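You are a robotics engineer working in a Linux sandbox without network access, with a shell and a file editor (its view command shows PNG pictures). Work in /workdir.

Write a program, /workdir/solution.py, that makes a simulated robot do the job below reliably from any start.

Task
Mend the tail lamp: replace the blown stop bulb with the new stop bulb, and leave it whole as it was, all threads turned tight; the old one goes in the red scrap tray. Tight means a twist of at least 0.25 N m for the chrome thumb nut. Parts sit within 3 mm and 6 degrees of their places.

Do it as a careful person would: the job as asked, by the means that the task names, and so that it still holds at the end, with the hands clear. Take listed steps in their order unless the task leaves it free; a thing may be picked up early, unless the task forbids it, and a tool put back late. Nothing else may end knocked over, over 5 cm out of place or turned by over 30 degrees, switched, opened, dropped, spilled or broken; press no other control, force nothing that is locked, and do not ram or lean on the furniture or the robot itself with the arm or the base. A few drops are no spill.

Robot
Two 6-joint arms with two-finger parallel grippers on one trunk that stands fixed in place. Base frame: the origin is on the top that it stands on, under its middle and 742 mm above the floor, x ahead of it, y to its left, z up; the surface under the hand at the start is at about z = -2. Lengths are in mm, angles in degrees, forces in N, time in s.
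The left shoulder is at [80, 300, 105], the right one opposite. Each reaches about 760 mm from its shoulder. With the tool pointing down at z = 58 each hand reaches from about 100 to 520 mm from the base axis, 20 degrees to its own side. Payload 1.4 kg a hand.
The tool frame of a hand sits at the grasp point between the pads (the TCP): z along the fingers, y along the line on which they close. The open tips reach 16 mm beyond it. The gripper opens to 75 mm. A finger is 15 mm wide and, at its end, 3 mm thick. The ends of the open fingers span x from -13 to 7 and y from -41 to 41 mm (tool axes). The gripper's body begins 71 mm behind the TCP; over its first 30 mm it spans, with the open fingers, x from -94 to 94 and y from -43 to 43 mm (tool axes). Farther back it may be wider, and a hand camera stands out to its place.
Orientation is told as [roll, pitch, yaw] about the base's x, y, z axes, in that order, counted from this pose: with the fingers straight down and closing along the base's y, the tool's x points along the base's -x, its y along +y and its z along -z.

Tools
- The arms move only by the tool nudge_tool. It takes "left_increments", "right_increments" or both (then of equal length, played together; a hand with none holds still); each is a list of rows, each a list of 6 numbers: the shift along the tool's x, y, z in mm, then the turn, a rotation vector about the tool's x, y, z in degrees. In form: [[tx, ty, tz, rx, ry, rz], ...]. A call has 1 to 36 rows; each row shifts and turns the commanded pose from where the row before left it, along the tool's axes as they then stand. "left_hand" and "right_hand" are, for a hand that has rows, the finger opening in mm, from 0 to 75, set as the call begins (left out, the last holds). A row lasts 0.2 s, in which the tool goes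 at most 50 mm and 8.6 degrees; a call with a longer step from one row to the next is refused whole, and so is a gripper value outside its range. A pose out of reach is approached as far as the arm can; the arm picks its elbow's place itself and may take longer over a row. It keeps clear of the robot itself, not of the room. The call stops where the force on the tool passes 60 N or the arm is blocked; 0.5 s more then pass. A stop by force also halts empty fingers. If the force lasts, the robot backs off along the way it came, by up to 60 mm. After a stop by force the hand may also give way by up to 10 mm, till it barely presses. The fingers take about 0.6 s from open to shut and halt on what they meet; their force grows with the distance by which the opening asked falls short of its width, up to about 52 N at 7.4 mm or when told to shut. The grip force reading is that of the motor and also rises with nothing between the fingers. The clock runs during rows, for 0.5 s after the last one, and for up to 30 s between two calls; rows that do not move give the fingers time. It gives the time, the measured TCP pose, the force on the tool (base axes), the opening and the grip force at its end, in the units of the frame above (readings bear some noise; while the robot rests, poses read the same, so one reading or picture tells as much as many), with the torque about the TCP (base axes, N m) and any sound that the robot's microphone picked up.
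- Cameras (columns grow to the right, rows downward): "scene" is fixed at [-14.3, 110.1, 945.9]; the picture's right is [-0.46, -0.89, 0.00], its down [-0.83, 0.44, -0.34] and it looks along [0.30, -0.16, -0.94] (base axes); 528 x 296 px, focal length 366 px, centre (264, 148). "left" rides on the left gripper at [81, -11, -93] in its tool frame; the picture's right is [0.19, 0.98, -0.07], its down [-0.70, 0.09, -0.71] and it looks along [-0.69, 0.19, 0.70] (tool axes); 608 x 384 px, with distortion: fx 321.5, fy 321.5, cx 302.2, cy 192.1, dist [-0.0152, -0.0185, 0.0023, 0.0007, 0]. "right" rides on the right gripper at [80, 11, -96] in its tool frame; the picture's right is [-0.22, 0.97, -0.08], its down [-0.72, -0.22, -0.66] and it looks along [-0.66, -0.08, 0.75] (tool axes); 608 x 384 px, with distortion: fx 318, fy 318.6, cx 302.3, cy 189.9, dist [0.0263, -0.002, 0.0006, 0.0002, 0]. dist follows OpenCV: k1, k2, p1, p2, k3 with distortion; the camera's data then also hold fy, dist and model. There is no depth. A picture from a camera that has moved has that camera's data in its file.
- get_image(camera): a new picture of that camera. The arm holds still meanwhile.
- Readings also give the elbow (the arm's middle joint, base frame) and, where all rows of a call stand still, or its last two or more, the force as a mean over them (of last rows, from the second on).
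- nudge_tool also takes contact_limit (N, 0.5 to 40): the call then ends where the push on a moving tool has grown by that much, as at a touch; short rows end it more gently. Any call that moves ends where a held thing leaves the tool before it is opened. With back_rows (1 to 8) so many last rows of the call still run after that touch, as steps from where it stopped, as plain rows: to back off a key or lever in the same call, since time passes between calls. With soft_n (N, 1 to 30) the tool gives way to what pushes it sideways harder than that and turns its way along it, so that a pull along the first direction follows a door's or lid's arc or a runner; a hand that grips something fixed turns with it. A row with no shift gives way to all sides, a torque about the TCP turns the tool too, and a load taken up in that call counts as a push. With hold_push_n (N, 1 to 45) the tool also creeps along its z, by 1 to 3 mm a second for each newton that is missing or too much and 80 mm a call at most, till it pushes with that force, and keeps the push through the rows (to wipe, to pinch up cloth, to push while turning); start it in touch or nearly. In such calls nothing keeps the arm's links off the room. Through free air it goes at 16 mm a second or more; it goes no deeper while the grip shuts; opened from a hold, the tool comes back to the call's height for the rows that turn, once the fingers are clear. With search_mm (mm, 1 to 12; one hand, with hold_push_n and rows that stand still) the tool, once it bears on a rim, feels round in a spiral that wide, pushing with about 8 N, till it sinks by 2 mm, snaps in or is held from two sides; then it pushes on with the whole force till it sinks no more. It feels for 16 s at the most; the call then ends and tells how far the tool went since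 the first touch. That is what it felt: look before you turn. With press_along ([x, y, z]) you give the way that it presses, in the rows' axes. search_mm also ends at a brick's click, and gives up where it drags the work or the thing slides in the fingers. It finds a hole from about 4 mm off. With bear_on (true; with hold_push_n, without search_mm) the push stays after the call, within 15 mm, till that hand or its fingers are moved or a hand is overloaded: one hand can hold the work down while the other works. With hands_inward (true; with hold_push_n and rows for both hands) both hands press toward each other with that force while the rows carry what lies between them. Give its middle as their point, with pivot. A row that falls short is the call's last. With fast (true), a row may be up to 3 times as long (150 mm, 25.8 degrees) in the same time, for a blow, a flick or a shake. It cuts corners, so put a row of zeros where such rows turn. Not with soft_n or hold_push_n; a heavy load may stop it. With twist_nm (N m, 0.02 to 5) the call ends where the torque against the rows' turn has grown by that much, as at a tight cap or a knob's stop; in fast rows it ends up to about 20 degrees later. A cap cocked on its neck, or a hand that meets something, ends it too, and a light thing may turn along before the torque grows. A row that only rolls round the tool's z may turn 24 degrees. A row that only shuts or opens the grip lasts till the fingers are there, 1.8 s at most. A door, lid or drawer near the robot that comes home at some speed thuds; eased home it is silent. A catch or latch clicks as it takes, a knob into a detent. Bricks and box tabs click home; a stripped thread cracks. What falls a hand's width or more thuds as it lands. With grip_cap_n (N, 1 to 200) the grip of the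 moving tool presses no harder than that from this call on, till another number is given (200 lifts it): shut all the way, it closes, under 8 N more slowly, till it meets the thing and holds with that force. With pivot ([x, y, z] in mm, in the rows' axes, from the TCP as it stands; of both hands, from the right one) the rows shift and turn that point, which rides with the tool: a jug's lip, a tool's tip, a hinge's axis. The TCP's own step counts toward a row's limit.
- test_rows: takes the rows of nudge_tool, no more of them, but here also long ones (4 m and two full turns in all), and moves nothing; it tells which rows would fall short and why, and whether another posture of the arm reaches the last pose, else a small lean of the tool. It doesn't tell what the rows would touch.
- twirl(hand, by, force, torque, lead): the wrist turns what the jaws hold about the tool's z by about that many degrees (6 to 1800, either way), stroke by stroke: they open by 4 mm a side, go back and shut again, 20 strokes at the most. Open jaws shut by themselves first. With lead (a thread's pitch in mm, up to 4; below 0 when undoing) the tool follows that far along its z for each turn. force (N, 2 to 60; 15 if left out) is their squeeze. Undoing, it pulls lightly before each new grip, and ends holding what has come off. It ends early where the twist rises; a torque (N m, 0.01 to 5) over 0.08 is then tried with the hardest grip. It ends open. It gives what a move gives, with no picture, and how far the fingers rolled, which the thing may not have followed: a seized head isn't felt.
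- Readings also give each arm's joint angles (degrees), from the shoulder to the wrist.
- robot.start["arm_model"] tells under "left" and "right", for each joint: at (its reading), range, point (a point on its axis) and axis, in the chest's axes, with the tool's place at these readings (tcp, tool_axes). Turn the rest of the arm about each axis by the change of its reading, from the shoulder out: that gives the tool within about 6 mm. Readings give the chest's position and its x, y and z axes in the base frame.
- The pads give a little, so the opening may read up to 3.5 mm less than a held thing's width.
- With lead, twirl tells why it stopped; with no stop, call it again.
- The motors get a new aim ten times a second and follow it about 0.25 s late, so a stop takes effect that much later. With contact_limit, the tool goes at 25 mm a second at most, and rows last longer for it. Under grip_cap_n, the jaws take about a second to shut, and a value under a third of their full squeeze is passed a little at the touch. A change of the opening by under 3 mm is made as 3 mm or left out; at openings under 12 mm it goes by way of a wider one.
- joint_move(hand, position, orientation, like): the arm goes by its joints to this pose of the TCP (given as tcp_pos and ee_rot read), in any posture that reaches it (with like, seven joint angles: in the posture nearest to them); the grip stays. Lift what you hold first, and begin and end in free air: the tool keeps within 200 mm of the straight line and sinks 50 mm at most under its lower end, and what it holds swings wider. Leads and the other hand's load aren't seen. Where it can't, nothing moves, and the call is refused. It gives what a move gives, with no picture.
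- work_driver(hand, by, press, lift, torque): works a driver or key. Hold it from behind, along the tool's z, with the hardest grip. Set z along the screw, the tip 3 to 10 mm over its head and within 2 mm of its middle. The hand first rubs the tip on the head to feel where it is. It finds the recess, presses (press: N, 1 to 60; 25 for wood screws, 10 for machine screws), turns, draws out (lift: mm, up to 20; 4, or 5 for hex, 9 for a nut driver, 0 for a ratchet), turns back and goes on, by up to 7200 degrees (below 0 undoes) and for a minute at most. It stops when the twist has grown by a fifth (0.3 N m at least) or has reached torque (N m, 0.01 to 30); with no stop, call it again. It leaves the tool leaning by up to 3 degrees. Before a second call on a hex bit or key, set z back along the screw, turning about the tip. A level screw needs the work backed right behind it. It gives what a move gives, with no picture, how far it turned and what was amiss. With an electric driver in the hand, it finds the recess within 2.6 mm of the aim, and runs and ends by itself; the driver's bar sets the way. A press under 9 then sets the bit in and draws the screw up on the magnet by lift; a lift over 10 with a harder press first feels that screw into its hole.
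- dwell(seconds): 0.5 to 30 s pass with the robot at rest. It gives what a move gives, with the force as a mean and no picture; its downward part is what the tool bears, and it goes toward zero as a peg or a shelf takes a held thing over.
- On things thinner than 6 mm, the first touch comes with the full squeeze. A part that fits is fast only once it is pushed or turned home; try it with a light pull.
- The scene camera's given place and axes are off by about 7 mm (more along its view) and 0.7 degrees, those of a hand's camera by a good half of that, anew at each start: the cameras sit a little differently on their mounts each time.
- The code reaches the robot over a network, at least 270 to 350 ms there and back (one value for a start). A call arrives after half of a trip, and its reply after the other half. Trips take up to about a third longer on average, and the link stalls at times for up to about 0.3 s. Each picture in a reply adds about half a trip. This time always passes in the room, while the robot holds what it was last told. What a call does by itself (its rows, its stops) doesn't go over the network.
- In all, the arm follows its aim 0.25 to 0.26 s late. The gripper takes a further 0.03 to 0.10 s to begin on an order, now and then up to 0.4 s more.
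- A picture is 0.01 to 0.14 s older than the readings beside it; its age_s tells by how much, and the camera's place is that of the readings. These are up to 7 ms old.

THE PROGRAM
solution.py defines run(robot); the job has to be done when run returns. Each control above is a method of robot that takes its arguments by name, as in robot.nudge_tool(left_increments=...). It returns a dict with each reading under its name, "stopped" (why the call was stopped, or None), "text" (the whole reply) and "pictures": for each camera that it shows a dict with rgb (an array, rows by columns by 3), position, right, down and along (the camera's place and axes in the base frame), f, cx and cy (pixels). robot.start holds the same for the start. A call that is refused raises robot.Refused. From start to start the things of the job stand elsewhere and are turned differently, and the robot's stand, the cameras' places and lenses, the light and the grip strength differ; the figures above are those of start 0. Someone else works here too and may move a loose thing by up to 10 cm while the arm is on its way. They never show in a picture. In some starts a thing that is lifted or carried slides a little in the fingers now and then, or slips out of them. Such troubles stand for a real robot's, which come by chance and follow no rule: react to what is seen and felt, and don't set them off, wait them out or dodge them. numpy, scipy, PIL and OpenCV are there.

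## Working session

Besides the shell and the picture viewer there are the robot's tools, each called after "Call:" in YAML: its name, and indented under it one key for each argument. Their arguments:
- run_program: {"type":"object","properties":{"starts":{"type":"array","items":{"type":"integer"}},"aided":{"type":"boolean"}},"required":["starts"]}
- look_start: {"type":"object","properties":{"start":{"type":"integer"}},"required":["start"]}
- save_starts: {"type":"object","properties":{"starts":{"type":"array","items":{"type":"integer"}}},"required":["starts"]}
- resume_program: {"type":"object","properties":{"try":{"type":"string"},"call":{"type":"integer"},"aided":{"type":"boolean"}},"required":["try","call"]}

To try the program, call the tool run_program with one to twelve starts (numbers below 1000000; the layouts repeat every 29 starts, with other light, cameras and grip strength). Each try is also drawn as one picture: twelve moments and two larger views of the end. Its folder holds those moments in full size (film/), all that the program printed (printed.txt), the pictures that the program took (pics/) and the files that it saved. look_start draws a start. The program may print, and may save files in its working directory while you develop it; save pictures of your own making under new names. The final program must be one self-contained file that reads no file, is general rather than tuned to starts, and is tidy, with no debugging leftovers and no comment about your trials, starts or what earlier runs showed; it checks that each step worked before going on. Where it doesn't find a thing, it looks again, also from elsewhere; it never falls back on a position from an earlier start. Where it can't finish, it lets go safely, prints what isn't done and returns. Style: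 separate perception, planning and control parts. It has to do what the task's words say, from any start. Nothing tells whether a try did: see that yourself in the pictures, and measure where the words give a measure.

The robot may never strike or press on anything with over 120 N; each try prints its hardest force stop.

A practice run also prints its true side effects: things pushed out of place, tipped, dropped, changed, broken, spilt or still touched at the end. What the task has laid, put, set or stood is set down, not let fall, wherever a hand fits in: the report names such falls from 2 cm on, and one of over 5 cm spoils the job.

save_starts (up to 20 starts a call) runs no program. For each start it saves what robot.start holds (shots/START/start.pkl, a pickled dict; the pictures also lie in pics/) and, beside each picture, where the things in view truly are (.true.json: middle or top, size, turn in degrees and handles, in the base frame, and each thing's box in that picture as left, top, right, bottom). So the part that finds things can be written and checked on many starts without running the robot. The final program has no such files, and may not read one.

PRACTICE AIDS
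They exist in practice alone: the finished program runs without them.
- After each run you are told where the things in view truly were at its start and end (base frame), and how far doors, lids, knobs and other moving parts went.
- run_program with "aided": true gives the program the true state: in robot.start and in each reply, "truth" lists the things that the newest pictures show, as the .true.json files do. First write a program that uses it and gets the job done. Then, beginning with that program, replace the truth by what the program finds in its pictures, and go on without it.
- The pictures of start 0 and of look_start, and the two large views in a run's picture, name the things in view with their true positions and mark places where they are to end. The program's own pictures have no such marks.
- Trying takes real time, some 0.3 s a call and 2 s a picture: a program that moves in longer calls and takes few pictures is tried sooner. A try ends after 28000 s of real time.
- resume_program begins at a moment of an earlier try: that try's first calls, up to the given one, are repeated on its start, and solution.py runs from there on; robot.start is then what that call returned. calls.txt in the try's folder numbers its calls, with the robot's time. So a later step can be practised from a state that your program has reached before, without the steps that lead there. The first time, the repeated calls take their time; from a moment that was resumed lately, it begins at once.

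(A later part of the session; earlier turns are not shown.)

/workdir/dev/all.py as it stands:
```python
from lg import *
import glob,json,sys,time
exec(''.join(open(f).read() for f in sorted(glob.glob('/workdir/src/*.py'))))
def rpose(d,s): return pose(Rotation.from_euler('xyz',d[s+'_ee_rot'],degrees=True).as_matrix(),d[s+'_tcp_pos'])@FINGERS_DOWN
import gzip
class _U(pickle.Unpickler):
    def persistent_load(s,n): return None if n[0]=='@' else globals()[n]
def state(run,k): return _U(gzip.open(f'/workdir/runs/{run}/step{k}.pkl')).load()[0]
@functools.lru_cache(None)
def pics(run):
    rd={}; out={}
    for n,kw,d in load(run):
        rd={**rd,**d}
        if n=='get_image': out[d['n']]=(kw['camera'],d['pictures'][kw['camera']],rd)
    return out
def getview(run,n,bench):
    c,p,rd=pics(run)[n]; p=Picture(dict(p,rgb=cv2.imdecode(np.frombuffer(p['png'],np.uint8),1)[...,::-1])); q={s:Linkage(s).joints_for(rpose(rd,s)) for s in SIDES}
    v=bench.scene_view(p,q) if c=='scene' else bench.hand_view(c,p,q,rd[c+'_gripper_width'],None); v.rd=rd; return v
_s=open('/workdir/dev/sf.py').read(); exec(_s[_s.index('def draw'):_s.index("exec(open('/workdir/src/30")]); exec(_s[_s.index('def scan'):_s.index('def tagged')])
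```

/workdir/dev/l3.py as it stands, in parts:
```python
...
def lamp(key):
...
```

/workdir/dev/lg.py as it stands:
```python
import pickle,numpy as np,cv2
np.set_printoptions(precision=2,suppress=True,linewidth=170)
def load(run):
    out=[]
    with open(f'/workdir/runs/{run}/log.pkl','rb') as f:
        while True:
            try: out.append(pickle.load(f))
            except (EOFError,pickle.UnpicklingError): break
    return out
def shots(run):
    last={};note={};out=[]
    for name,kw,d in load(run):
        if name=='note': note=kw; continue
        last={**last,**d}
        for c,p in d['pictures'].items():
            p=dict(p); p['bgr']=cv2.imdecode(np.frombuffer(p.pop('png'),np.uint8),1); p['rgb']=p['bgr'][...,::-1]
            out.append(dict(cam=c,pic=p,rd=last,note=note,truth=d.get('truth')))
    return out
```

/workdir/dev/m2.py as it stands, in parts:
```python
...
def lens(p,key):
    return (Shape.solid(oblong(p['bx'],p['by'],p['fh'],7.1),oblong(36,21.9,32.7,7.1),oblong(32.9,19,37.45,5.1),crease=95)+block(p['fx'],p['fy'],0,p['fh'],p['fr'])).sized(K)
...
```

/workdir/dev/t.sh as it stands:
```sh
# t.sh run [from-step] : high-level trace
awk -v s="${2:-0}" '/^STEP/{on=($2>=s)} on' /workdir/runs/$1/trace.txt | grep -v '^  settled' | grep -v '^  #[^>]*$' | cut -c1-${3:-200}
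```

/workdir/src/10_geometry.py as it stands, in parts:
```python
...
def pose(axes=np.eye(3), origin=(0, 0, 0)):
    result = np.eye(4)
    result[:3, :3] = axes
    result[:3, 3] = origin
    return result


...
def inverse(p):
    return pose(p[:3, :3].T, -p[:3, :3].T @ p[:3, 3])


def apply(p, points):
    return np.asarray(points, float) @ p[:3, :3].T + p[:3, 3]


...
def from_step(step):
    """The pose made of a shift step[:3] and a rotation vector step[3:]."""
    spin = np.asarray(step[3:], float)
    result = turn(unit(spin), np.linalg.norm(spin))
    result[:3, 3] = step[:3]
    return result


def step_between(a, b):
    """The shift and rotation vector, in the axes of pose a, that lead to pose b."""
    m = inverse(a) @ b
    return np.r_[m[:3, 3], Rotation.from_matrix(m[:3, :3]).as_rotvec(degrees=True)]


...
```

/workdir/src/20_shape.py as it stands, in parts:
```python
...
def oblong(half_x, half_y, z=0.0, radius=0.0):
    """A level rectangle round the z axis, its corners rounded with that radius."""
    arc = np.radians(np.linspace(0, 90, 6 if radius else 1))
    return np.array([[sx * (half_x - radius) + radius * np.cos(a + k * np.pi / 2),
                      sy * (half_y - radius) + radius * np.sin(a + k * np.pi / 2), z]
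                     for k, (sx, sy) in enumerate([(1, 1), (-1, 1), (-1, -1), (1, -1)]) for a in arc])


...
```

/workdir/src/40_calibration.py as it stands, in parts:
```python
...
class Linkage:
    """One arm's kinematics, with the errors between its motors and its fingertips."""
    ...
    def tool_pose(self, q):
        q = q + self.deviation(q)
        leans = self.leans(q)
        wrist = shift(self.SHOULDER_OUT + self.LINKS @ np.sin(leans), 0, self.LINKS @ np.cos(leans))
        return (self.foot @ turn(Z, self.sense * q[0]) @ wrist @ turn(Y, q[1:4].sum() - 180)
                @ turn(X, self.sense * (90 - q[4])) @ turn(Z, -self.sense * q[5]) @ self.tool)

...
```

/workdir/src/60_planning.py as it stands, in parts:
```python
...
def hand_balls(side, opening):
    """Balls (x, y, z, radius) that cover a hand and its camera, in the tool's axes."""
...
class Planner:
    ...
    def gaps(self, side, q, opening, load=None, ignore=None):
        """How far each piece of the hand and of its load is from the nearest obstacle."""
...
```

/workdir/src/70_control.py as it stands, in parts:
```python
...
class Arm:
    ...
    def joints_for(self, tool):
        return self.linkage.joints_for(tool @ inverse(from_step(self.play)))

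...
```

Call:
run_program:
  starts: [0,1,2,3]
  aided: true

```text
start 0: the program ran to its end; ended at 1014 s after 342 calls; force stops 0; side effects: the hand isn't clear of tl lens red; picture: runs/018_start0/film.png
truly, at the start (base frame, mm): amber tail lens middle [274.0, -56.0, 64.0], turned -83.0 degrees; red tail lens middle [283.0, -133.0, 64.0], turned -83.0 degrees; chrome lamp surround middle [279.0, -95.0, 53.0], turned -83.0 degrees; new stop bulb middle [393.0, -65.0, 8.0], turned 97.0 degrees; chrome thumb nut middle [266.0, 16.0, 65.0], turned -83.0 degrees; chrome thumb nut middle [292.0, -205.0, 67.0], turned -56.0 degrees; red scrap tray inside top [293.0, 202.0, 2.0], turned -66.0 degrees; spares block middle [375.0, -409.0, 9.0], turned -71.0 degrees; red scrap tray middle [293.0, 202.0, 11.0], turned -66.0 degrees; bearing grease tub middle [500.0, 569.0, 42.0], turned -101.0 degrees; tail lamp leaflet middle [550.0, -3.0, 141.0], turned -86.0 degrees; primer aerosol middle [636.0, -671.0, 104.0], turned -141.0 degrees
truly, at the end (base frame, mm): amber tail lens middle [274.0, -56.0, 64.0], turned -83.0 degrees; red tail lens middle [403.0, -286.0, 16.0], turned -144.0 degrees; chrome lamp surround middle [149.0, -61.0, 2.0], turned -84.0 degrees; new stop bulb middle [400.0, -163.0, 8.0], turned 168.0 degrees; chrome thumb nut middle [230.0, 87.0, 5.0], turned 168.0 degrees; chrome thumb nut middle [303.0, -271.0, 5.0], turned 99.0 degrees; blown stop bulb middle [288.0, 207.0, 12.0], turned -24.0 degrees; red scrap tray inside top [295.0, 206.0, 2.0], turned -66.0 degrees; tail lamp leaflet middle [550.0, -3.0, 141.0], turned -86.0 degrees; spares block middle [375.0, -409.0, 9.0], turned -71.0 degrees; red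 scrap tray middle [295.0, 206.0, 11.0], turned -66.0 degrees; bearing grease tub middle [500.0, 569.0, 42.0], turned -101.0 degrees
Not done: put in the new bulb, and what follows it (something is in the fingers' way).

start 1: the program ran to its end; ended at 964 s after 321 calls; force stops 0; side effects: the hand isn't clear of tl bulb; picture: runs/018_start1/film.png
truly, at the start (base frame, mm): amber tail lens middle [207.0, 160.0, 67.0], turned -97.0 degrees; red tail lens middle [197.0, 80.0, 67.0], turned -97.0 degrees; chrome lamp surround middle [202.0, 120.0, 56.0], turned -97.0 degrees; new stop bulb middle [138.0, 142.0, 8.0], turned 124.0 degrees; chrome thumb nut middle [217.0, 236.0, 68.0], turned 50.0 degrees; chrome thumb nut middle [187.0, 4.0, 68.0], turned -97.0 degrees; red scrap tray inside top [247.0, 306.0, 2.0], turned 127.0 degrees; red scrap tray middle [247.0, 306.0, 11.0], turned 127.0 degrees; insulating tape roll middle [455.0, -453.0, 6.0], turned -87.0 degrees; primer aerosol middle [437.0, -555.0, 98.0], turned -100.0 degrees; tail lamp leaflet middle [466.0, 80.0, 129.0], turned -88.0 degrees; spares block middle [151.0, -220.0, 9.0], turned -98.0 degrees; bearing grease tub middle [612.0, 607.0, 37.0], turned -17.0 degrees
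truly, at the end (base frame, mm): amber tail lens middle [207.0, 160.0, 67.0], turned -98.0 degrees; red tail lens middle [361.0, 390.0, 16.0], turned 113.0 degrees; chrome lamp surround middle [212.0, -107.0, 2.0], turned -172.0 degrees; new stop bulb middle [138.0, 142.0, 8.0], turned 124.0 degrees; chrome thumb nut middle [320.0, 184.0, 5.0], turned -84.0 degrees; chrome thumb nut middle [320.0, 24.0, 5.0], turned 18.0 degrees; red scrap tray middle [247.0, 306.0, 11.0], turned 127.0 degrees; spares block middle [151.0, -220.0, 9.0], turned -98.0 degrees; primer aerosol middle [437.0, -555.0, 98.0], turned -100.0 degrees; tail lamp leaflet middle [466.0, 80.0, 129.0], turned -88.0 degrees; insulating tape roll middle [455.0, -453.0, 6.0], turned -87.0 degrees
Not done: put in the new bulb, and what follows it (something is in the fingers' way).

start 2: the program ran to its end; ended at 819 s after 265 calls; force stops 0; side effects: the hand isn't clear of tl lens amber; picture: runs/018_start2/film.png
truly, at the start (base frame, mm): amber tail lens middle [248.0, 218.0, 61.0], turned -91.0 degrees; red tail lens middle [247.0, 141.0, 61.0], turned -91.0 degrees; chrome lamp surround middle [247.0, 180.0, 50.0], turned -91.0 degrees; new stop bulb middle [328.0, 166.0, 4.0], turned 164.0 degrees; chrome thumb nut middle [246.0, 67.0, 62.0], turned -48.0 degrees; red scrap tray inside top [293.0, 488.0, -2.0], turned -104.0 degrees; tail lamp leaflet middle [512.0, 213.0, 125.0], turned -96.0 degrees; insulating tape roll middle [567.0, -338.0, 4.0], turned -104.0 degrees; red scrap tray middle [293.0, 488.0, 6.0], turned -104.0 degrees; primer aerosol middle [608.0, -448.0, 92.0], turned -87.0 degrees; spares block middle [253.0, -92.0, 6.0], turned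 -127.0 degrees
truly, at the end (base frame, mm): amber tail lens middle [248.0, 218.0, 61.0], turned -91.0 degrees; red tail lens middle [350.0, 329.0, 12.0], turned -60.0 degrees; chrome lamp surround middle [127.0, 35.0, -2.0], turned -76.0 degrees; new stop bulb middle [328.0, 166.0, 4.0], turned 164.0 degrees; chrome thumb nut middle [277.0, -2.0, 1.0], turned 154.0 degrees; blown stop bulb middle [296.0, 463.0, 8.0], turned 25.0 degrees; red scrap tray inside top [294.0, 488.0, -2.0], turned -104.0 degrees; tail lamp leaflet middle [512.0, 213.0, 125.0], turned -96.0 degrees; spares block middle [253.0, -92.0, 6.0], turned -127.0 degrees; red scrap tray middle [294.0, 488.0, 6.0], turned -104.0 degrees
Not done: put in the new bulb, and what follows it (the hand has no free way).

start 3: the program ran to its end; ended at 2130 s after 879 calls; force stops 0; side effects: none; picture: runs/018_start3/film.png
truly, at the start (base frame, mm): amber tail lens middle [187.0, 231.0, 66.0], turned -77.0 degrees; red tail lens middle [205.0, 150.0, 66.0], turned -77.0 degrees; chrome lamp surround middle [196.0, 191.0, 54.0], turned -77.0 degrees; new stop bulb middle [363.0, -104.0, 5.0], turned 80.0 degrees; chrome thumb nut middle [169.0, 308.0, 68.0], turned -177.0 degrees; chrome thumb nut middle [223.0, 74.0, 67.0], turned 126.0 degrees; red scrap tray inside top [148.0, 510.0, -2.0], turned -63.0 degrees; tail lamp leaflet middle [492.0, 232.0, 125.0], turned -72.0 degrees; primer aerosol middle [619.0, -351.0, 95.0], turned -42.0 degrees; insulating tape roll middle [613.0, -240.0, 3.0], turned -56.0 degrees; spares block middle [263.0, -55.0, 25.0], turned -40.0 degrees; red scrap tray middle [148.0, 510.0, 7.0], turned -63.0 degrees
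truly, at the end (base frame, mm): amber tail lens middle [187.0, 231.0, 66.0], turned -77.0 degrees; red tail lens middle [205.0, 151.0, 66.0], turned -77.0 degrees; chrome lamp surround middle [196.0, 191.0, 54.0], turned -77.0 degrees; chrome thumb nut middle [169.0, 308.0, 66.0], turned 108.0 degrees; chrome thumb nut middle [223.0, 74.0, 66.0], turned 64.0 degrees; blown stop bulb middle [162.0, 495.0, 9.0], turned 39.0 degrees; red scrap tray inside top [147.0, 512.0, -2.0], turned -63.0 degrees; red scrap tray middle [147.0, 512.0, 7.0], turned -63.0 degrees; tail lamp leaflet middle [495.0, 229.0, 125.0], turned -73.0 degrees; spares block middle [263.0, -55.0, 25.0], turned -40.0 degrees
```

```bash
cd /workdir; sed -n '36,42p;71,77p;141,147p' /tmp/mon.txt; for s in 0 1 2; do echo == $s; sh dev/t.sh 018_start$s 0 150 | grep TROUBLE | tr '\n' ';'; echo; done; sh dev/t.sh 018_start0 6 170 | grep -v '^sight' | head -50
```

```text
== 0
TROUBLE 302 something is in the fingers' way;TROUBLE 311 something is in the fingers' way;TROUBLE 323 something is in the fingers' way;TROUBLE 332 something is in the fingers' way;TROUBLE 342 something is in the fingers' way;
== 1
TROUBLE 223 the hand has no free way;TROUBLE 223 the hand has no free way;TROUBLE 274 something is in the fingers' way;TROUBLE 285 something is in the fingers' way;TROUBLE 296 something is in the fingers' way;TROUBLE 310 something is in the fingers' way;TROUBLE 321 something is in the fingers' way;
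== 2
TROUBLE 257 the hand has no free way;TROUBLE 259 the hand has no free way;TROUBLE 261 the hand has no free way;TROUBLE 263 the hand has no free way;TROUBLE 265 the hand has no free way;
STEP 6 put in the new bulb call 264 t 823.6 cpu 141
confirm new bulb 268 m0.75/60 score 0.76 [388.5 -65.9  12.6] tilt 81.0 yaw -141.9 [-2.6 -1.   1. ]  ERR [0.4 0.  0.6] ttilt 81
carry new bulb right 38.5 RELAY [387.3 -66.9  19.4] tilt 13.0 yaw 38.2 5.4 s
confirm new bulb 270 m0.78/74 score 0.88 [387.4 -66.3  13.8] tilt 81.0 yaw -142.8 [-1.1 -0.3  1.1]  ERR [-0.6 -0.4  1.7] ttilt 81
inhand new bulb [(0.8, 58), (0.79, 59)] [-0.51  0.02  0.01 -1.38 -0.99 -0.  ]  ERR [-1.3 -0.6  2. ] ttilt 80
inhand new bulb [(0.66, 62), (0.71, 56)] [-0.21 -0.05  0.2   0.75 -0.46  0.  ]  ERR [ 1.8 -2.2  1.7] ttilt 81
hover new bulb [ 410.  -170.    11.6] tilt 81.0 yaw -82.4 q [ 19.  21.  94.  61.  75. -77.]
  #289 nudge contact_limit=4 right=12 t=884.1 [ 405.7 -173.7   16.9] [  0.7 -16.5  97.2] [-0.3  0.5  1. ] w 21.8 20.3 >> stopped in row 9 (right hand): the force on the t
release new bulb [ 409.8 -169.2   13.8] tilt 81.3 yaw -82.3 vs seat [122.35 -39.31 -49.94]
confirm new bulb 292 m0.66/75 score 0.89 [ 407.7 -168.4   14. ] tilt 81.0 yaw -82.2 [-2.3  1.6  2.4]  ERR [ 1.9 -0.8  2. ] ttilt 80
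carry new bulb right 16.8 direct [ 408.  -171.1   20.4] tilt 23.0 yaw -82.2 0.1 s
confirm new bulb 296 m0.71/79 score 0.88 [ 407.5 -168.2   13.3] tilt 81.0 yaw -84.4 [-0.2  0.2 -0.7]  ERR [ 2.1 -0.6  1.2] ttilt 80
TROUBLE 302 something is in the fingers' way
confirm new bulb 304 m0.73/68 score 0.89 [ 406.8 -168.    12.2] tilt 81.0 yaw -83.9 [-1.9 -1.9  0.6]  ERR [ 1.3 -0.4  0.2] ttilt 80
carry new bulb right 17.2 direct [ 407.1 -170.7   18.7] tilt 23.0 yaw -83.9 0.1 s
confirm new bulb 306 m0.67/82 score 0.88 [ 407.6 -168.6   13. ] tilt 81.0 yaw -84.4 [ 0.8 -0.6  0.7]  ERR [ 2.3 -1.   0.9] ttilt 80
TROUBLE 311 something is in the fingers' way
confirm new bulb 313 m0.74/70 score 0.89 [ 406.8 -167.9   12.2] tilt 81.0 yaw -83.6 [-1.3 -2.5  0.6]  ERR [ 1.3 -0.3  0.2] ttilt 80
carry new bulb right 17.3 direct [ 407.1 -170.6   18.6] tilt 23.0 yaw -83.6 0.0 s
confirm new bulb 317 m0.67/78 score 0.88 [ 407.5 -168.4   12.8] tilt 81.0 yaw -84.4 [ 0.7 -0.6  0.6]  ERR [ 2.1 -0.8  0.8] ttilt 80
TROUBLE 323 something is in the fingers' way
confirm new bulb 325 m0.71/69 score 0.86 [ 406.8 -167.8   12.3] tilt 81.0 yaw -83.9 [-2.  -1.6  0.7]  ERR [ 1.3 -0.2  0.3] ttilt 80
carry new bulb right 17.2 direct [ 407.  -170.5   18.7] tilt 23.0 yaw -83.9 0.0 s
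confirm new bulb 327 m0.70/79 score 0.87 [ 407.7 -168.7   13.1] tilt 81.0 yaw -84.7 [ 0.9 -0.9  0.8]  ERR [ 2.3 -1.1  1.1] ttilt 80
  #330 nudge contact_limit=10 right=8 t=987.4 [ 400.1 -174.6   24.6] [ -1.8  24.4 -84.8] [-1.6  1.   1.5] w 36.0 0.2 >> stopped in row 8 (right hand): the force on the to
TROUBLE 332 something is in the fingers' way
confirm new bulb 334 m0.71/71 score 0.82 [ 406.8 -167.9   12.3] tilt 81.0 yaw -83.6 [-1.3 -2.1  0.7]  ERR [ 1.3 -0.3  0.3] ttilt 80
carry new bulb right 17.2 direct [ 407.1 -170.6   18.8] tilt 23.0 yaw -83.6 0.1 s
confirm new bulb 337 m0.70/80 score 0.88 [ 407.7 -168.6   13.3] tilt 81.0 yaw -84.6 [ 0.9 -0.7  0.9]  ERR [ 2.4 -1.   1.2] ttilt 80
TROUBLE 342 something is in the fingers' way
END 342
```

```bash
cd /workdir && sh dev/t.sh 018_start3 0 150 | grep 'TROUBLE\|STEP\|stroke' | cut -c1-100;  sh dev/t.sh 018_start3 6 160 | grep -v '^sight\|^confirm\|^STEP\|^stroke'
```

```text
STEP 0 find the lamp, the tray and the new bulb call 0 t 0.0 cpu 2
STEP 1 take off the nut at the amber end call 33 t 117.1 cpu 57
stroke left [100. 170.] [173.6 296.7  85.3] tilt 10.0 yaw -76.1
STEP 2 take off the nut at the red end call 168 t 425.7 cpu 71
stroke left [270. 470.] [231.1  63.6  84.3] tilt 0.0 yaw -76.1
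STEP 3 take off the surround call 237 t 653.6 cpu 82
STEP 4 take off the red lens call 259 t 702.8 cpu 93
STEP 5 scrap the blown bulb call 281 t 749.7 cpu 102
STEP 6 put in the new bulb call 303 t 798.5 cpu 112
TROUBLE 372 the new bulb does not go into its seat
STEP 7 put back the red lens call 434 t 1066.0 cpu 147
STEP 8 put back the surround call 467 t 1128.1 cpu 157
TROUBLE 485 the surround does not come loose
STEP 9 put back the nut at the red end call 509 t 1222.0 cpu 180
stroke left [270. 470.] [231.   64.2  84. ] tilt 0.0 yaw -76.1
STEP 10 put back the nut at the amber end call 681 t 1699.9 cpu 207
stroke left [100. 170.] [173.8 295.8  84.8] tilt 10.0 yaw -76.1
STEP 11 draw the hands back call 878 t 2124.5 cpu 226
carry new bulb right 16.7 direct [ 385.8 -122.8   21.1] tilt 22.9 yaw -39.0 0.1 s
inhand new bulb [(0.72, 88), (0.73, 88)] [ 0.15 -0.36  1.35 -0.83 -0.64 -0.  ]  ERR [-3.9 -3.1  0.4] ttilt 81
inhand new bulb [(0.59, 98), (0.57, 87)] [-1.14  0.18 -0.41  0.53  1.33 -0.  ]  ERR [-0.4 -0.8  0.6] ttilt 1
hover new bulb [212.1 140.6  68.5] tilt 0.0 yaw 88.9 q [ 68.   8. 116.  -4.  72. -11.]
inhand new bulb [(0.65, 99), (0.66, 99)] [-0.83  0.09  0.05 -0.27  0.29 -0.  ]  ERR [-0.4 -0.6  0.5] ttilt 0
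dip 1 calls [ 0.22  0.57 17.36  0.08 -0.  ] [-0.6 -2.5  3.4]
ease at [ 0.22  0.57 17.36  0.08 -0.  ] [-0.6 -2.5  3.4]
inhand new bulb [(0.62, 90), (0.65, 79)] [ 0.34 -0.14  0.07  0.34 -0.15 -0.  ]  ERR [-0.1 -0.4  0.7] ttilt 0
dip 1 calls [-0.3   0.7  16.97  0.77 -0.  ] [ 0.  -2.7  1. ]
ease at [-0.3   0.7  16.97  0.77 -0.  ] [ 0.  -2.7  1. ]
inhand new bulb [(0.64, 100), (0.64, 99)] [-0.37  0.09 -0.04 -0.14  0.16  0.  ]  ERR [ 0.1 -1.3  1.2] ttilt 1
dip 2 calls [ 1.91  1.23 17.45  0.33 -0.  ] [-1.5 -1.2  0.3]
ease at [ 1.91  1.23 17.45  0.33 -0.  ] [-1.5 -1.2  0.3]
inhand new bulb [(0.63, 100), (0.64, 100)] [ 0.26 -0.05  0.02 -0.05 -0.23  0.  ]  ERR [ 0.4 -0.2  0.6] ttilt 0
dip 1 calls [-1.26  0.44 16.72  0.46 -0.  ] [ 0.8 -3.5  3. ]
ease at [-1.26  0.44 16.72  0.46 -0.  ] [ 0.8 -3.5  3. ]
inhand new bulb [(0.63, 79), (0.66, 87)] [ 0.65 -0.21  0.28  0.41 -2.84  0.  ]  ERR [0.3 0.2 0.8] ttilt 0
dip 2 calls [-1.37  2.03 17.11  0.2  -0.  ] [-0.8 -2.2  1.7]
ease at [-1.37  2.03 17.11  0.2  -0.  ] [-0.8 -2.2  1.7]
inhand new bulb [(0.61, 101), (0.61, 86)] [-0.67  0.13 -0.24 -0.5   2.69 -0.  ]  ERR [ 0.  -0.6  0.7] ttilt 3
dip 6 calls [-1.27 -0.53 16.01  0.38 -0.  ] [-0.9 -2.6  1.2]
ease at [-1.27 -0.53 16.01  0.38 -0.  ] [-0.9 -2.6  1.2]
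inhand new bulb [(0.65, 82), (0.67, 82)] [ 0.47  0.01  0.27  0.07 -2.14  0.  ]  ERR [-0.1  0.3  0.9] ttilt 0
dip 4 calls [ 0.7  -0.64 16.91  0.37 -0.  ] [-0.9 -2.3  0.7]
ease at [ 0.7  -0.64 16.91  0.37 -0.  ] [-0.9 -2.3  0.7]
TROUBLE 372 the new bulb does not go into its seat
inhand new bulb [(0.72, 98), (0.72, 98)] [ 1.25 -0.21 -0.01  0.1   2.17 -0.  ]  ERR [-3.6 -0.1 -2.5] ttilt 83
hover new bulb [ 240.  -140.    12.5] tilt 81.0 yaw -46.1 q [ 20.   3. 126.  56.  67.  65.]
  #378 nudge contact_limit=4 right=12 t=954.7 [ 227.8 -127.9   13.5] [  3.3  22.3 -45.4] [ 1.9  0.8 -0.1] w 23.4 22.8 >> stopped in row 11 (right hand): the for
release new bulb [ 237.8 -141.    11.5] tilt 81.4 yaw -48.7 vs seat [  25.65 -281.49  -57.14]
carry new bulb right 16.2 direct [ 244.2 -143.2   17.6] tilt 28.0 yaw -46.2 0.1 s
inhand new bulb [(0.73, 86), (0.73, 87)] [-0.52 -0.3  -1.43 -1.11 -0.72  0.  ]  ERR [-4.9  1.1 -1.7] ttilt 81
inhand new bulb [(0.6, 89), (0.6, 90)] [-0.85  0.04 -0.07 -0.12 -1.1   0.  ]  ERR [-0.2  0.1  1.1] ttilt 0
hover new bulb [212.1 140.5  68.6] tilt 0.0 yaw 88.9 q [ 69.  10. 110.   5.  74. -12.]
inhand new bulb [(0.6, 88), (0.6, 89)] [-0.02 -0.11  0.04  0.61  0.27 -0.  ]  ERR [-0.  -0.3  1.2] ttilt 2
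dip 5 calls [-1.77  0.5  12.92  0.86 -0.  ] [ 0.5 -0.3  0.3]
ease at [-0.91  0.64  2.72  0.07 -0.  ] [-0.2 -1.4  4.2]
release new bulb [210.7 141.4  71.8] tilt 0.1 yaw 89.3 vs seat [-1.41  0.87  3.22]
inseat new bulb 415 m0.71/78  [ 0.92 -0.22  3.47  0.51  1.03  0.  ]  ERR [ 0.4 -0.2  1.6] ttilt 0
carry new bulb left 5.0 direct [212.1 140.5  77.6] tilt 0.0 yaw -46.1 0.4 s
  #428 nudge left=8 t=1058.3 [204.7 144.4  69.9] [ -0.4  -1.8 -47.7] [ 1.8 -1.  13.8] w 23.8 35.8 >> heard: snap
bear_down 2 calls [-0.54 -0.14  2.03  0.22  0.  ] [-1.2  1.4 -0.1]
  tug False
release new bulb [211.8 141.1  70.6] tilt 0.1 yaw -46.1 vs seat [-0.39  0.6   2.04]
inseat new bulb 434 m0.73/59  [-0.12 -0.31  1.2   0.32 -0.73  0.  ]  ERR [0.1 0.5 0.3] ttilt 0
carry red lens left 3.6 direct [160.6 -61.3  27.1] tilt 0.1 yaw -105.9 0.0 s
inhand red lens [(0.65, 176), (0.65, 176)] [-0.65  0.73  0.32  0.49  0.44  0.24]  ERR [-0.5  0.3  2.5] ttilt 1
inhand red lens [(0.66, 176), (0.66, 176)] [-0.04  0.    0.06 -0.1   0.16 -0.04]  ERR [-0.6 -0.1  0.4] ttilt 1
hover red lens [212.1 140.5  51.9] tilt 0.0 yaw -76.1 q [ 51.  -6. 111.  73.  89. -27.]
inhand red lens [(0.85, 100), (0.85, 100)] [-0.25 -0.04  0.11  0.21  0.12 -0.09]  ERR [-0.5  0.4  0.6] ttilt 1
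dip 4 calls [-0.68  0.91  1.08  1.8   0.17] [-0.6  0.8  0. ]
ease at [-0.2   0.7   0.65  0.6   0.18] [ 0.7 -2.5  2.6]
release red lens [211.7 141.6  52.7] tilt 0.5 yaw -76.0 vs seat [-0.47  1.12  0.76]
inseat red lens 467 m0.85/138  [-0.45  0.15 -0.04 -0.48 -0.89  0.09]  ERR [ 0.5  0.3 -0.1] ttilt 0
carry surround left 5.1 direct [360.1 117.5  17.3] tilt 0.3 yaw -75.9 0.0 s
ease at [157.47 -62.06  10.38   0.55  -0.32] [ 0.5 -0.2 -2.1]
release surround [359.9 117.9  64.1] tilt 0.4 yaw -76.5 vs seat [157.71 -62.99   8.96]
TROUBLE 485 the surround does not come loose
carry surround left 5.0 direct [359.1 117.4  17.7] tilt 0.3 yaw -76.8 0.0 s
inhand surround [(0.88, 311), (0.88, 310)] [-0.42  0.29 -0.16  0.3   0.14  0.19]  ERR [0.9 1.4 3.3] ttilt 1
inhand surround [(0.86, 310), (0.86, 310)] [-0.11  0.01 -0.08  0.18 -0.05 -0.02]  ERR [-0.6  1.   0.2] ttilt 1
hover surround [202.2 180.9  55.2] tilt 0.0 yaw -76.1 q [ 47. -14. 119.  74.  89. -31.]
inhand surround [(0.87, 132), (0.87, 132)] [ 0.03  0.07 -0.18 -0.02 -0.2  -0.06]  ERR [-0.6  0.8  0. ] ttilt 0
dip 1 calls [-1.2   1.65 12.3   3.61 -0.25] [-1.7 -0.1 -1.7]
ease at [ 0.04  0.97 -0.03  0.61  0.14] [ 0.5 -2.1  3.5]
release surround [202.1 182.3  55.3] tilt 0.5 yaw -75.9 vs seat [-0.07  1.48  0.18]
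inseat surround 509 m0.84/100  [ 0.   -0.24  0.36  0.3  -0.12  0.1 ]  ERR [-0.3 -0.1  0.5] ttilt 0
carry nut at the red end left 5.7 direct [290.5   8.3  19.5] tilt 0.1 yaw 30.0 0.3 s
inhand nut at the red end [(0.68, 72), (0.68, 71)] [-1.16  0.27  0.32  0.06  0.31  0.  ]  ERR [-0.5 -0.9  0.5] ttilt 1
inhand nut at the red end [(0.73, 74), (0.73, 71)] [-0.18 -0.04  0.59 -0.03 -0.75 -0.  ]  ERR [-1.9 -0.7  1.3] ttilt 1
hover nut at the red end [231.   64.1  64.5] tilt 0.0 yaw 13.9 q [ 47.   5. 103.  70.  90.  60.]
inhand nut at the red end [(0.7, 72), (0.7, 72)] [-0.17 -0.03 -0.07  0.07  0.9   0.  ]  ERR [-2.  -0.9  1. ] ttilt 0
dip 3 calls [ 0.8  -0.4  13.18  0.67 -0.  ] [-1.7  1.5  3.8]
ease at [ 0.8  -0.4  13.18  0.67 -0.  ] [-1.7  1.5  3.8]
  #539 nudge hold_push_n=6.0 search_mm=4.0 press_along=[ 0.   -0.02  1.  ] left=5 t=1295.3 [225.7  69.8  89.3] [-1.9  1.3 13.4] [ 0.2 -0.3  7.8] w 24.8 25.6 >> 
feel_round 2 calls [ 1.41 -0.39 13.33  2.32 -0.  ] [-2.7  3.   1.1]
ease at [ 1.41 -0.39 13.33  2.32 -0.  ] [-2.7  3.   1.1]
inhand nut at the red end [(0.75, 73), (0.75, 72)] [-0.12 -0.06  0.13  0.19  0.41  0.  ]  ERR [-1.3 -0.6  1.1] ttilt 1
dip 2 calls [ 0.44 -1.47 13.43  0.24  0.  ] [-0.7  2.9  4.8]
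ease at [ 0.44 -1.47 13.43  0.24  0.  ] [-0.7  2.9  4.8]
  #551 nudge hold_push_n=6.0 search_mm=4.0 press_along=[ 0.02 -0.01  1.  ] left=5 t=1329.8 [225.6  69.   89.4] [-2.2  0.2 11.8] [0.  0.9 7. ] w 24.8 25.6 >> the
feel_round 2 calls [ 1.39 -1.59 13.27  1.83  0.  ] [-1.1  1.6  3.4]
ease at [ 1.39 -1.59 13.27  1.83  0.  ] [-1.1  1.6  3.4]
inhand nut at the red end [(0.72, 73), (0.73, 74)] [-0.06  0.    0.06  0.12  0.18 -0.  ]  ERR [-1.7 -0.6  1.7] ttilt 1
dip 7 calls [ 2.3  -0.29 13.02  0.42 -0.  ] [-1.4  0.   9.5]
ease at [ 2.3  -0.29 13.02  0.42 -0.  ] [-1.4  0.   9.5]
  #565 nudge hold_push_n=6.0 search_mm=4.0 press_along=[ 0.02 -0.01  1.  ] left=5 t=1365.9 [225.9  68.4  89.5] [ 0.  -1.7 12.9] [ 1.  -0.8  5.9] w 24.8 25.2 >> 
feel_round 1 calls [ 2.02 -1.29 13.42  1.19  0.  ] [ 1.  -0.8  5.9]
ease at [ 2.02 -1.29 13.42  1.19  0.  ] [ 1.  -0.8  5.9]
inhand nut at the red end [(0.7, 73), (0.7, 73)] [-0.09  0.01  0.06  0.09  0.38 -0.  ]  ERR [-1.5 -0.9  1.2] ttilt 1
dip 13 calls [ 0.75  1.93 13.28  1.81  0.  ] [-1.1  2.   6.7]
ease at [ 0.75  1.93 13.28  1.81  0.  ] [-1.1  2.   6.7]
  #587 nudge hold_push_n=6.0 search_mm=4.0 press_along=[ 0.04 -0.03  1.  ] left=5 t=1412.7 [225.5  71.7  90. ] [ 0.5 -3.5 10.4] [-0.7 -0.3  4.5] w 24.5 25.2 >> 
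feel_round 1 calls [ 1.32  1.82 13.64  2.6   0.  ] [-0.7 -0.3  4.5]
ease at [ 1.32  1.82 13.64  2.6   0.  ] [-0.7 -0.3  4.5]
inhand nut at the red end [(0.7, 72), (0.7, 71)] [-0.06  0.04  0.12  0.01  0.27 -0.  ]  ERR [-1.6 -1.1  1.7] ttilt 1
dip 1 calls [-1.06  0.   13.66  1.15  0.  ] [0.8 1.9 7.9]
ease at [-1.06  0.   13.66  1.15  0.  ] [0.8 1.9 7.9]
  #596 nudge hold_push_n=6.0 search_mm=4.0 press_along=[ 0.02 -0.01  1.  ] left=5 t=1442.0 [222.   69.   84.2] [-0.2 -0.1 13.1] [-0.7  0.1 -0.5] w 24.5 30.1 >> 
feel_round 1 calls [-2.16 -0.95  8.49  2.37 -0.  ] [-0.7  0.1 -0.5]
ease at [-2.16 -0.95  8.49  2.37 -0.  ] [-0.7  0.1 -0.5]
inhand nut at the red end [(0.78, 70), (0.78, 70)] [-0.35  0.06 -0.3  -0.07  0.49  0.  ]  ERR [-1.6 -1.1  1.4] ttilt 0
dip 4 calls [-1.43 -0.72  7.2   1.42 -0.  ] [-1.3  2.3 -0.2]
ease at [-0.81 -0.45  7.33  0.56  0.  ] [ 1.  -2.3  2.8]
release nut at the red end [230.3  64.   71.9] tilt 0.6 yaw 13.9 vs seat [-0.69 -0.21  7.43]
inseat nut at the red end 609 m0.72/79  [-0.02 -0.28  5.11 -0.34  0.22 -0.  ]  ERR [-0.2 -0.2 -1.2] ttilt 0
inseat nut at the red end 611 m0.76/83  [ 0.04 -0.48  5.59 -0.2   0.06  0.  ]  ERR [-0.4 -0.3 -0.8] ttilt 0
  #672 nudge twist_nm=0.2 left=28 t=1686.3 [222.9  68.3  79. ] [-1.8 -0.7 -9.4] [0.  0.4 0. ] w 24.5 26.0 >> stopped in row 7 (left hand): the torque grew by th
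  #677 nudge twist_nm=0.35 left=28 t=1695.5 [221.6  68.7  80.1] [-1.7  0.3 29.5] [ 0.8 -0.3  2. ] w 24.8 59.7 >> stopped in row 4 (left hand): the torque grew b
inseat nut at the red end 681 m0.62/82  [ 0.1  -0.47 -0.95 -0.08  0.07  0.  ]  ERR [-0.4 -0.3 -0.3] ttilt 0
carry nut at the amber end left 6.9 direct [259.9 378.9  20. ] tilt 0.1 yaw 60.0 0.3 s
inhand nut at the amber end [(0.61, 69), (0.62, 74)] [-1.35  0.35  0.37  0.05  0.79  0.  ]  ERR [-0.1  0.4  2.4] ttilt 0
inhand nut at the amber end [(0.69, 72), (0.7, 73)] [-0.14 -0.01  0.24 -0.09 -0.23 -0.  ]  ERR [-0.1 -0.3  0.6] ttilt 1
hover nut at the amber end [173.4 297.6  64.5] tilt 0.0 yaw 43.9 q [-15. -29. 129.  78.  91.  27.]
inhand nut at the amber end [(0.68, 73), (0.67, 73)] [-0.11 -0.06  0.19 -0.03  0.25  0.  ]  ERR [-0.6  0.5  0.4] ttilt 1
dip 4 calls [-1.67 -0.81  6.8   5.5  -0.  ] [-2.  -0.3  5.7]
ease at [-0.32 -0.7   6.5   0.44 -0.  ] [0.8 1.8 8.3]
release nut at the amber end [172.6 296.8  71.2] tilt 0.4 yaw 44.6 vs seat [-0.84 -0.68  6.7 ]
inseat nut at the amber end 716 m0.72/82  [-0.27 -0.08  5.93 -0.29 -0.16  0.  ]  ERR [-0.1  0.3 -0.5] ttilt 0
inseat nut at the amber end 719 m0.65/82  [-0.01  0.11  6.08  0.04 -0.03 -0.  ]  ERR [ 0.1  0.1 -0.3] ttilt 0
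  #867 nudge twist_nm=0.2 left=10 t=2107.2 [167.9 311.4  79.1] [ 0.1  9.3 44.7] [ 0.4  0.  -1.1] w 24.5 29.6 >> stopped in row 8 (left hand): the torque grew by
  #874 nudge twist_nm=0.35 left=27 t=2120.1 [166.3 310.6  78.1] [ 0.   9.6 83.6] [-0.3  0.5 -1. ] w 24.8 59.8 >> stopped in row 6 (left hand): the torque grew b
inseat nut at the amber end 878 m0.69/79  [-0.23  0.36 -0.31 -0.23  0.06  0.  ]  ERR [0.3 0.3 0.3] ttilt 0
END 879
```

```bash
cd /workdir && grep -A1 '^  #29[7-9]\|^  #30[0-2]' runs/018_start0/trace.txt | cut -c1-150; grep '^  #27[0-4]' runs/018_start1/trace.txt | cut -c1-150;  grep -B4 'TROUBLE 274' runs/018_start1/trace.txt | grep -v '#' | cut -c1-150; grep 'carry new' runs/018_start1/trace.txt | head -1; grep -o '>> the left tool.*' runs/018_start3/trace.txt; grep -o 'search_mm.*>> .*' runs/018_start3/trace.txt | grep -o '>> .*' | cut -c1-220; awk '/^hover new bulb/{n++} n==1' runs/018_start3/trace.txt | head -22 | cut -c1-130
```

```text
  #297 nudge right=5 t=905.0 [ 400.5 -175.3   48.4] [ -1.5  24.6 -84.6] [-0.4  0.2  2.3] w 35.7 0.2 
  #298 nudge right=5 t=907.0 [ 400.3 -174.1   48.7] [ -1.5  24.6 -84.5] [ 0.1 -0.7 -0.3] w 35.7 0.1 
  #299 nudge right=2 t=908.3 [ 400.3 -174.    51. ] [ -1.2  24.5 -84.4] [ 0.6 -1.4 -1.2] w 35.7 0.0 
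  settled [-0.4   0.5  -0.01  0.01 -0.05 -0.07]
  #300 nudge contact_limit=10 right=8 t=910.9 [ 400.5 -173.9   24.1] [ -0.6  24.5 -84.1] [ 0.6 -0.3  5.5] w 35.9 0.8 
  #301 nudge contact_limit=10 right=1 t=912.0 [ 400.5 -173.7   23.7] [ -0.6  24.5 -84.1] [-1.  -0.8  9.1] w 35.9 0.6 
  #302 nudge right=4 t=913.7 [ 399.9 -175.2   36.5] [ -2.1  24.5 -84.8] [-0.2  0.8 -1.6] w 35.7 0.1 
TROUBLE 302 something is in the fingers' way
  #270 get_i camera=left 
  #271 nudge left=4 t=853.6 [109.6 116.7  45.4] [   1.3   17.1 -110.7] [ 0.5 -0.6  1.6] w 36.4 0.1 
  #272 nudge contact_limit=10 left=6 t=855.1 [109.2 116.9  32.4] [   1.2   17.1 -110.7] [-1.   0.   1.2] w 36.4 0.1 >> left hand out of reach, approac
  #273 nudge contact_limit=10 left=4 t=856.2 [109.2 116.8  31.7] [   1.2   17.1 -110.7] [-0.5  1.9  1. ] w 36.4 0.0 >> left hand out of reach, approac
  #274 nudge left=3 t=857.6 [109.9 115.7  45.4] [   1.    17.2 -111.3] [ 0.1  0.3 -1.3] w 36.4 0.1 
  settled [-0.86 -0.08 -0.26 -0.08 -0.13  0.14]
TROUBLE 274 something is in the fingers' way
carry new bulb left 21.0 direct [130.7 115.1  17.5] tilt 23.0 yaw -115.0 0.1 s
>> the left tool went since the first touch: [0.3, -0.1, -0.1]
>> the left tool went since the first touch: [0.4, -0.2, -0.1]
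>> the left tool went since the first touch: [-0.1, -0.8, 0.0]
>> the left tool went since the first touch: [-0.2, -0.9, 0.1]
>> the left tool went since the first touch: [-1.1, -1.6, -5.9] / stopped in row 5 (left hand): it sank and bears again, or is held from two sides; the commanded pose is now the measured one
>> the left tool went since the first touch: [0.3, -0.1, -0.1]
>> the left tool went since the first touch: [0.4, -0.2, -0.1]
>> the left tool went since the first touch: [-0.1, -0.8, 0.0]
>> the left tool went since the first touch: [-0.2, -0.9, 0.1]
>> the left tool went since the first touch: [-1.1, -1.6, -5.9] / stopped in row 5 (left hand): it sank and bears again, or is held from two sides; the commanded pose is now the measured one
hover new bulb [212.1 140.6  68.5] tilt 0.0 yaw 88.9 q [ 68.   8. 116.  -4.  72. -11.]
  #322 nudge right=4 t=855.4 [196.  155.5 113.5] [ -1.1 -61.4  90. ] [0.5 0.  1.6] w 23.4 23.3 
  settled [-0.67 -0.14 -0.05  0.03 -0.24 -0.17]
  #323 nudge right=4 t=857.1 [196.  155.6 102.9] [ -1.8 -61.5  90.7] [-0.5 -0.2  1.2] w 23.4 23.2 
  #324 get_i camera=right 
sight 324 right m0.43/585 play [-0.18 -0.32 -0.05 -0.18  0.13  0.1 ] size 272.1 z 2.1
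inhand new bulb [(0.65, 99), (0.66, 99)] [-0.83  0.09  0.05 -0.27  0.29 -0.  ]  ERR [-0.4 -0.6  0.5] ttilt 0
  #325 nudge right=2 t=860.3 [195.9 156.9 101.9] [ -2.3 -62.7  91. ] [0.2 0.1 0. ] w 23.4 23.1 
  settled [ 0.94  0.26 -0.1  -0.17  0.38  0.25]
  #326 nudge right=6 t=862.4 [195.8 156.9  96.8] [ -1.7 -62.4  90.4] [-0.6 -2.5  3.4] w 23.4 22.8 
dip 1 calls [ 0.22  0.57 17.36  0.08 -0.  ] [-0.6 -2.5  3.4]
ease at [ 0.22  0.57 17.36  0.08 -0.  ] [-0.6 -2.5  3.4]
  #327 nudge right=3 t=863.8 [196.  157.   97.3] [ -1.8 -62.5  90.5] [ 0.9 -1.6  1.5] w 23.4 22.6 
  #328 nudge right=4 t=865.5 [195.3 156.3  98.7] [ -1.6 -62.4  90.5] [ 0.8  0.5 -2.3] w 23.4 22.9 
  #329 get_i camera=right 
sight 329 right m0.43/590 play [ 0.27 -0.3   0.09 -0.16  0.23  0.34] size 272.2 z 2.0
inhand new bulb [(0.62, 90), (0.65, 79)] [ 0.34 -0.14  0.07  0.34 -0.15 -0.  ]  ERR [-0.1 -0.4  0.7] ttilt 0
  #330 nudge right=3 t=868.8 [195.1 156.8 103. ] [ -3.7 -62.3  92.4] [-0.2 -0.3 -0.6] w 23.4 23.5 
  settled [ 1.29 -0.4   0.18 -0.1  -0.06  0.28]
  #331 nudge right=9 t=871.5 [195.2 157.6  97.1] [ -3.1 -61.6  91.9] [ 0.  -2.7  1. ] w 23.4 23.1 
dip 1 calls [-0.3   0.7  16.97  0.77 -0.  ] [ 0.  -2.7  1. ]
ease at [-0.3   0.7  16.97  0.77 -0.  ] [ 0.  -2.7  1. ]
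```

```bash
cd /workdir && grep '^  #272' runs/018_start1/trace.txt | grep -o '>>.*'; awk '/^STEP 9/{on=1} /^STEP 10/{on=0} on' runs/018_start3/trace.txt | grep '^sight' | cut -c1-100 | head -8; cd dev; python3 o.py 018_start3 1 1.6 972x614 324:0,1 $(awk '/^hover nut at the red end .231/{on=1} on' ../runs/018_start3/trace.txt | grep '^sight' | head -1 | cut -d' ' -f2):0,1
```

```text
>> left hand out of reach, approached as far as the arm can: row 3 (row 3: the arm would meet the robot's body; short by 4.0 mm and 0.0 degrees)
sight 512 left m0.67/127 play [ 0.07 -0.33  0.46  0.1   0.16  0.13] size 271.8 z 1.6
sight 515 left m0.67/272 play [ 1.33  0.34  0.6   0.03 -0.02  0.09] size 271.8 z 1.7
sight 525 left m0.66/293 play [ 0.95  0.12  0.9  -0.02  0.06  0.1 ] size 271.8 z 1.8
sight 528 left m0.65/380 play [-0.28  0.16 -0.   -0.04  0.02 -0.02] size 271.8 z 1.8
sight 533 left m0.66/366 play [ 0.39  0.1  -0.43 -0.01 -0.14  0.13] size 271.8 z 1.8
sight 543 left m0.67/358 play [ 0.42 -0.1  -0.36  0.08 -0.01  0.02] size 271.8 z 1.8
sight 555 left m0.67/352 play [ 0.72 -0.04 -0.62  0.34 -0.04  0.15] size 271.7 z 1.8
sight 568 left m0.67/351 play [ 1.33 -0.61 -0.43 -0.    0.03  0.19] size 271.7 z 1.8
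```

View /workdir/dev/m.png

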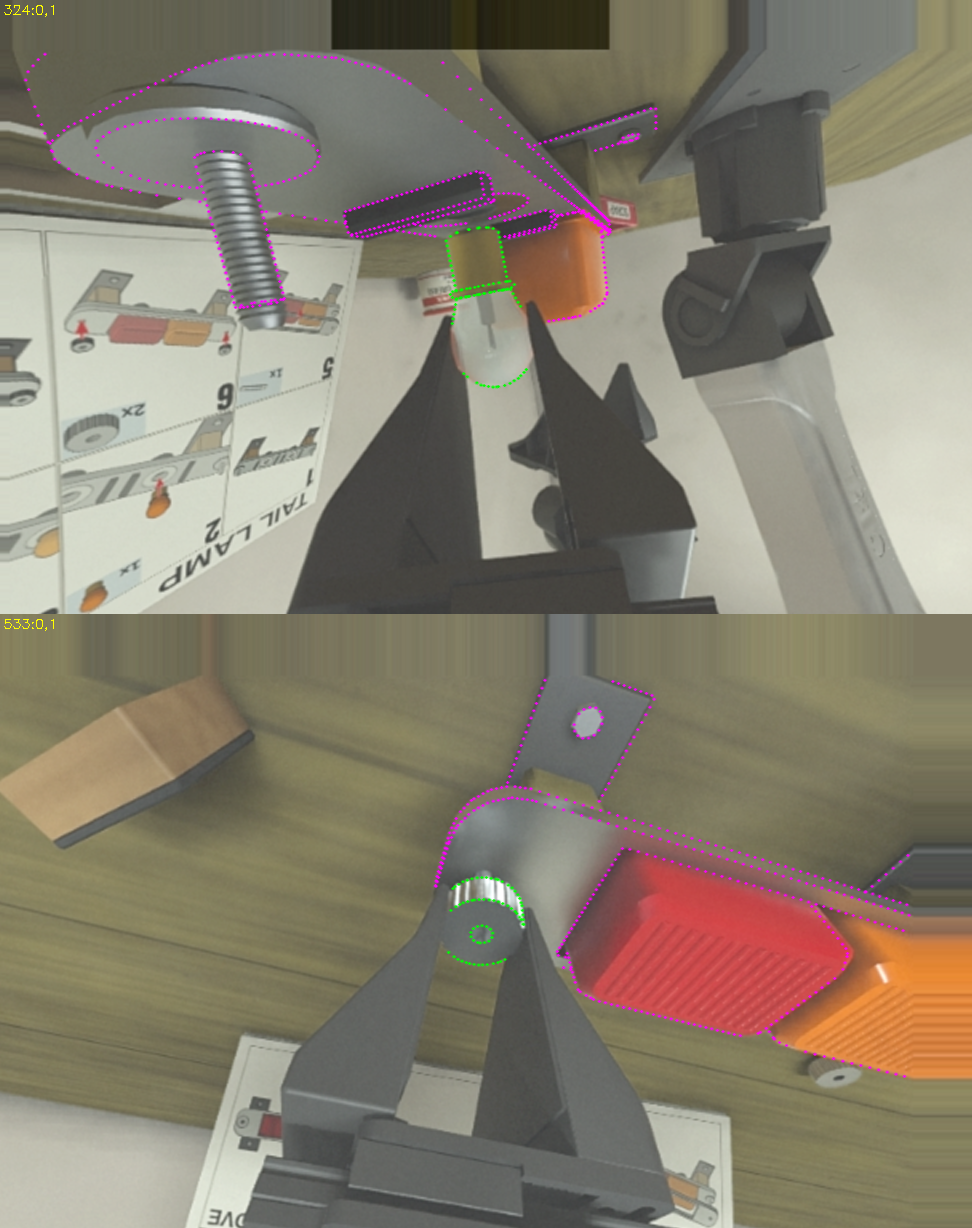

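```bash
cd /workdir/dev && cat > k3.py <<'E'
from all import *
np.set_printoptions(precision=2,suppress=True,linewidth=160)
for run,side in (('015_start0','right'),('018_start3','right'),('018_start3','left')):
    K=Linkage(side); prev=None; D=[]; cmd=None
    for n,kw,d in load(run):
        if n!='nudge_tool' or side+'_increments' not in kw: continue
        P=rpose(d,side); q=K.joints_for(P)
        J=np.array([np.r_[(K.tool_pose(q+.01*e)-K.tool_pose(q))[:3,3]/1000, np.radians(P[:3,:3]@step_between(K.tool_pose(q),K.tool_pose(q+.01*e))[3:])]/np.radians(.01) for e in np.eye(6)])
        tau=-J@np.r_[d[side+'_force'],d[side+'_torque']]
        if prev is not None and not d['stopped'] and 'hold_push_n' not in kw and 'out of reach' not in d['text']:
            q0,t0=prev; c0=q0+t0/np.array([1.4,1.4,1.4,.4,.3,.3]); C=K.tool_pose(c0)
            for r in kw[side+'_increments']: C=C@from_step(r)
            c1=K.joints_for(C)
            if np.abs(q-q0).max()<6: D.append(((c1-q)-(c0-q0),tau-t0))
        prev=q,tau
    D=np.array(D); print(run,side,len(D))
    for k in range(6):
        x,y=D[:,0,k],D[:,1,k]; big=np.abs(x)>np.percentile(np.abs(x),85); print(' J',k+1,'K %.3f'%(x[big]@y[big]/(x[big]@x[big])),'r %.2f'%np.corrcoef(x[big],y[big])[0,1],'maxlead %.1f maxtau %.2f'%(np.abs(x).max(),np.abs(y).max()))
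E
python3 k3.py; python3 - <<'E'
import cv2
im=cv2.imread('/workdir/runs/018_start0/film.png'); print(im.shape)
E
ls ../runs/018_start0/film | tail -4
```

```text
015_start0 right 115
 J 1 K 0.371 r 0.32 maxlead 0.4 maxtau 0.77
 J 2 K 1.324 r 0.90 maxlead 3.5 maxtau 5.31
 J 3 K 1.188 r 0.94 maxlead 3.9 maxtau 4.48
 J 4 K 0.023 r 0.16 maxlead 5.2 maxtau 1.09
 J 5 K 0.291 r 0.51 maxlead 0.8 maxtau 0.60
 J 6 K 0.080 r 0.40 maxlead 0.6 maxtau 0.20
018_start3 right 74
 J 1 K 0.760 r 0.68 maxlead 0.5 maxtau 0.84
 J 2 K 0.566 r 0.92 maxlead 1.9 maxtau 1.66
 J 3 K 0.679 r 0.60 maxlead 1.3 maxtau 1.49
 J 4 K -0.251 r -0.71 maxlead 1.7 maxtau 1.14
 J 5 K -0.173 r -0.52 maxlead 0.8 maxtau 0.32
 J 6 K 0.082 r 0.49 maxlead 0.6 maxtau 0.29
018_start3 left 425
 J 1 K -0.059 r -0.12 maxlead 0.8 maxtau 0.94
 J 2 K 0.571 r 0.72 maxlead 2.2 maxtau 2.67
 J 3 K 1.262 r 0.95 maxlead 3.5 maxtau 4.31
 J 4 K -0.056 r -0.18 maxlead 3.9 maxtau 1.31
 J 5 K 0.070 r 0.18 maxlead 0.9 maxtau 0.63
 J 6 K 0.028 r 0.20 maxlead 1.0 maxtau 0.37
(1000, 1280, 3)
08_489s.png
09_680s.png
10_844s.png
11_1014s.png
```

```bash
cd /workdir/dev; python3 - <<'E'
from all import *
a=cv2.imread('/workdir/runs/018_start0/film.png')[640:]; cv2.imwrite('m.png',a)
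j=state('018_start0',6); b=j.bench; L=load('018_start0')
d=[d for n,kw,d in L if d.get('n')==301][0]; q=Linkage('right').joints_for(rpose(d,'right')); T=b.calibration.linkages['right'].tool_pose(q)
np.set_printoptions(precision=1,suppress=True)
print(T[:3,3],b.lamp.lens.pose[:3,3]); print(apply(inverse(T)@b.lamp.lens.pose,oblong(33,19,36.3)))
b.lamp.new_bulb.pose=None; g=j.planner.gaps('right',q,36); print(np.sort(g)[:8],hand_balls('right',36)[np.argsort(g)[:8]].tolist())
E
```

```text
[ 406.2 -169.6   25. ] [ 409.3 -282.     1. ]
[[ -67.3   10.3  -42.3]
 [ -99.2  -45.9  -56. ]
 [-128.9  -25.9  -68.8]
 [ -97.    30.2  -55.2]]
[ 8.9  9.  12.7 12.7 12.7 12.7 14.6 14.6] [[-76.0, 18.0, -56.0, 0.0], [-76.0, -18.0, -56.0, 0.0], [-4.0, 21.0, 16.0, 0.0], [-4.0, 18.0, 16.0, 0.0], [-4.0, -18.0, 16.0, 0.0], [-4.0, -21.0, 16.0, 0.0], [-50.0, 18.0, -35.0, 0.0], [-62.16666666666667, 18.0, -56.0, 0.0]]
```

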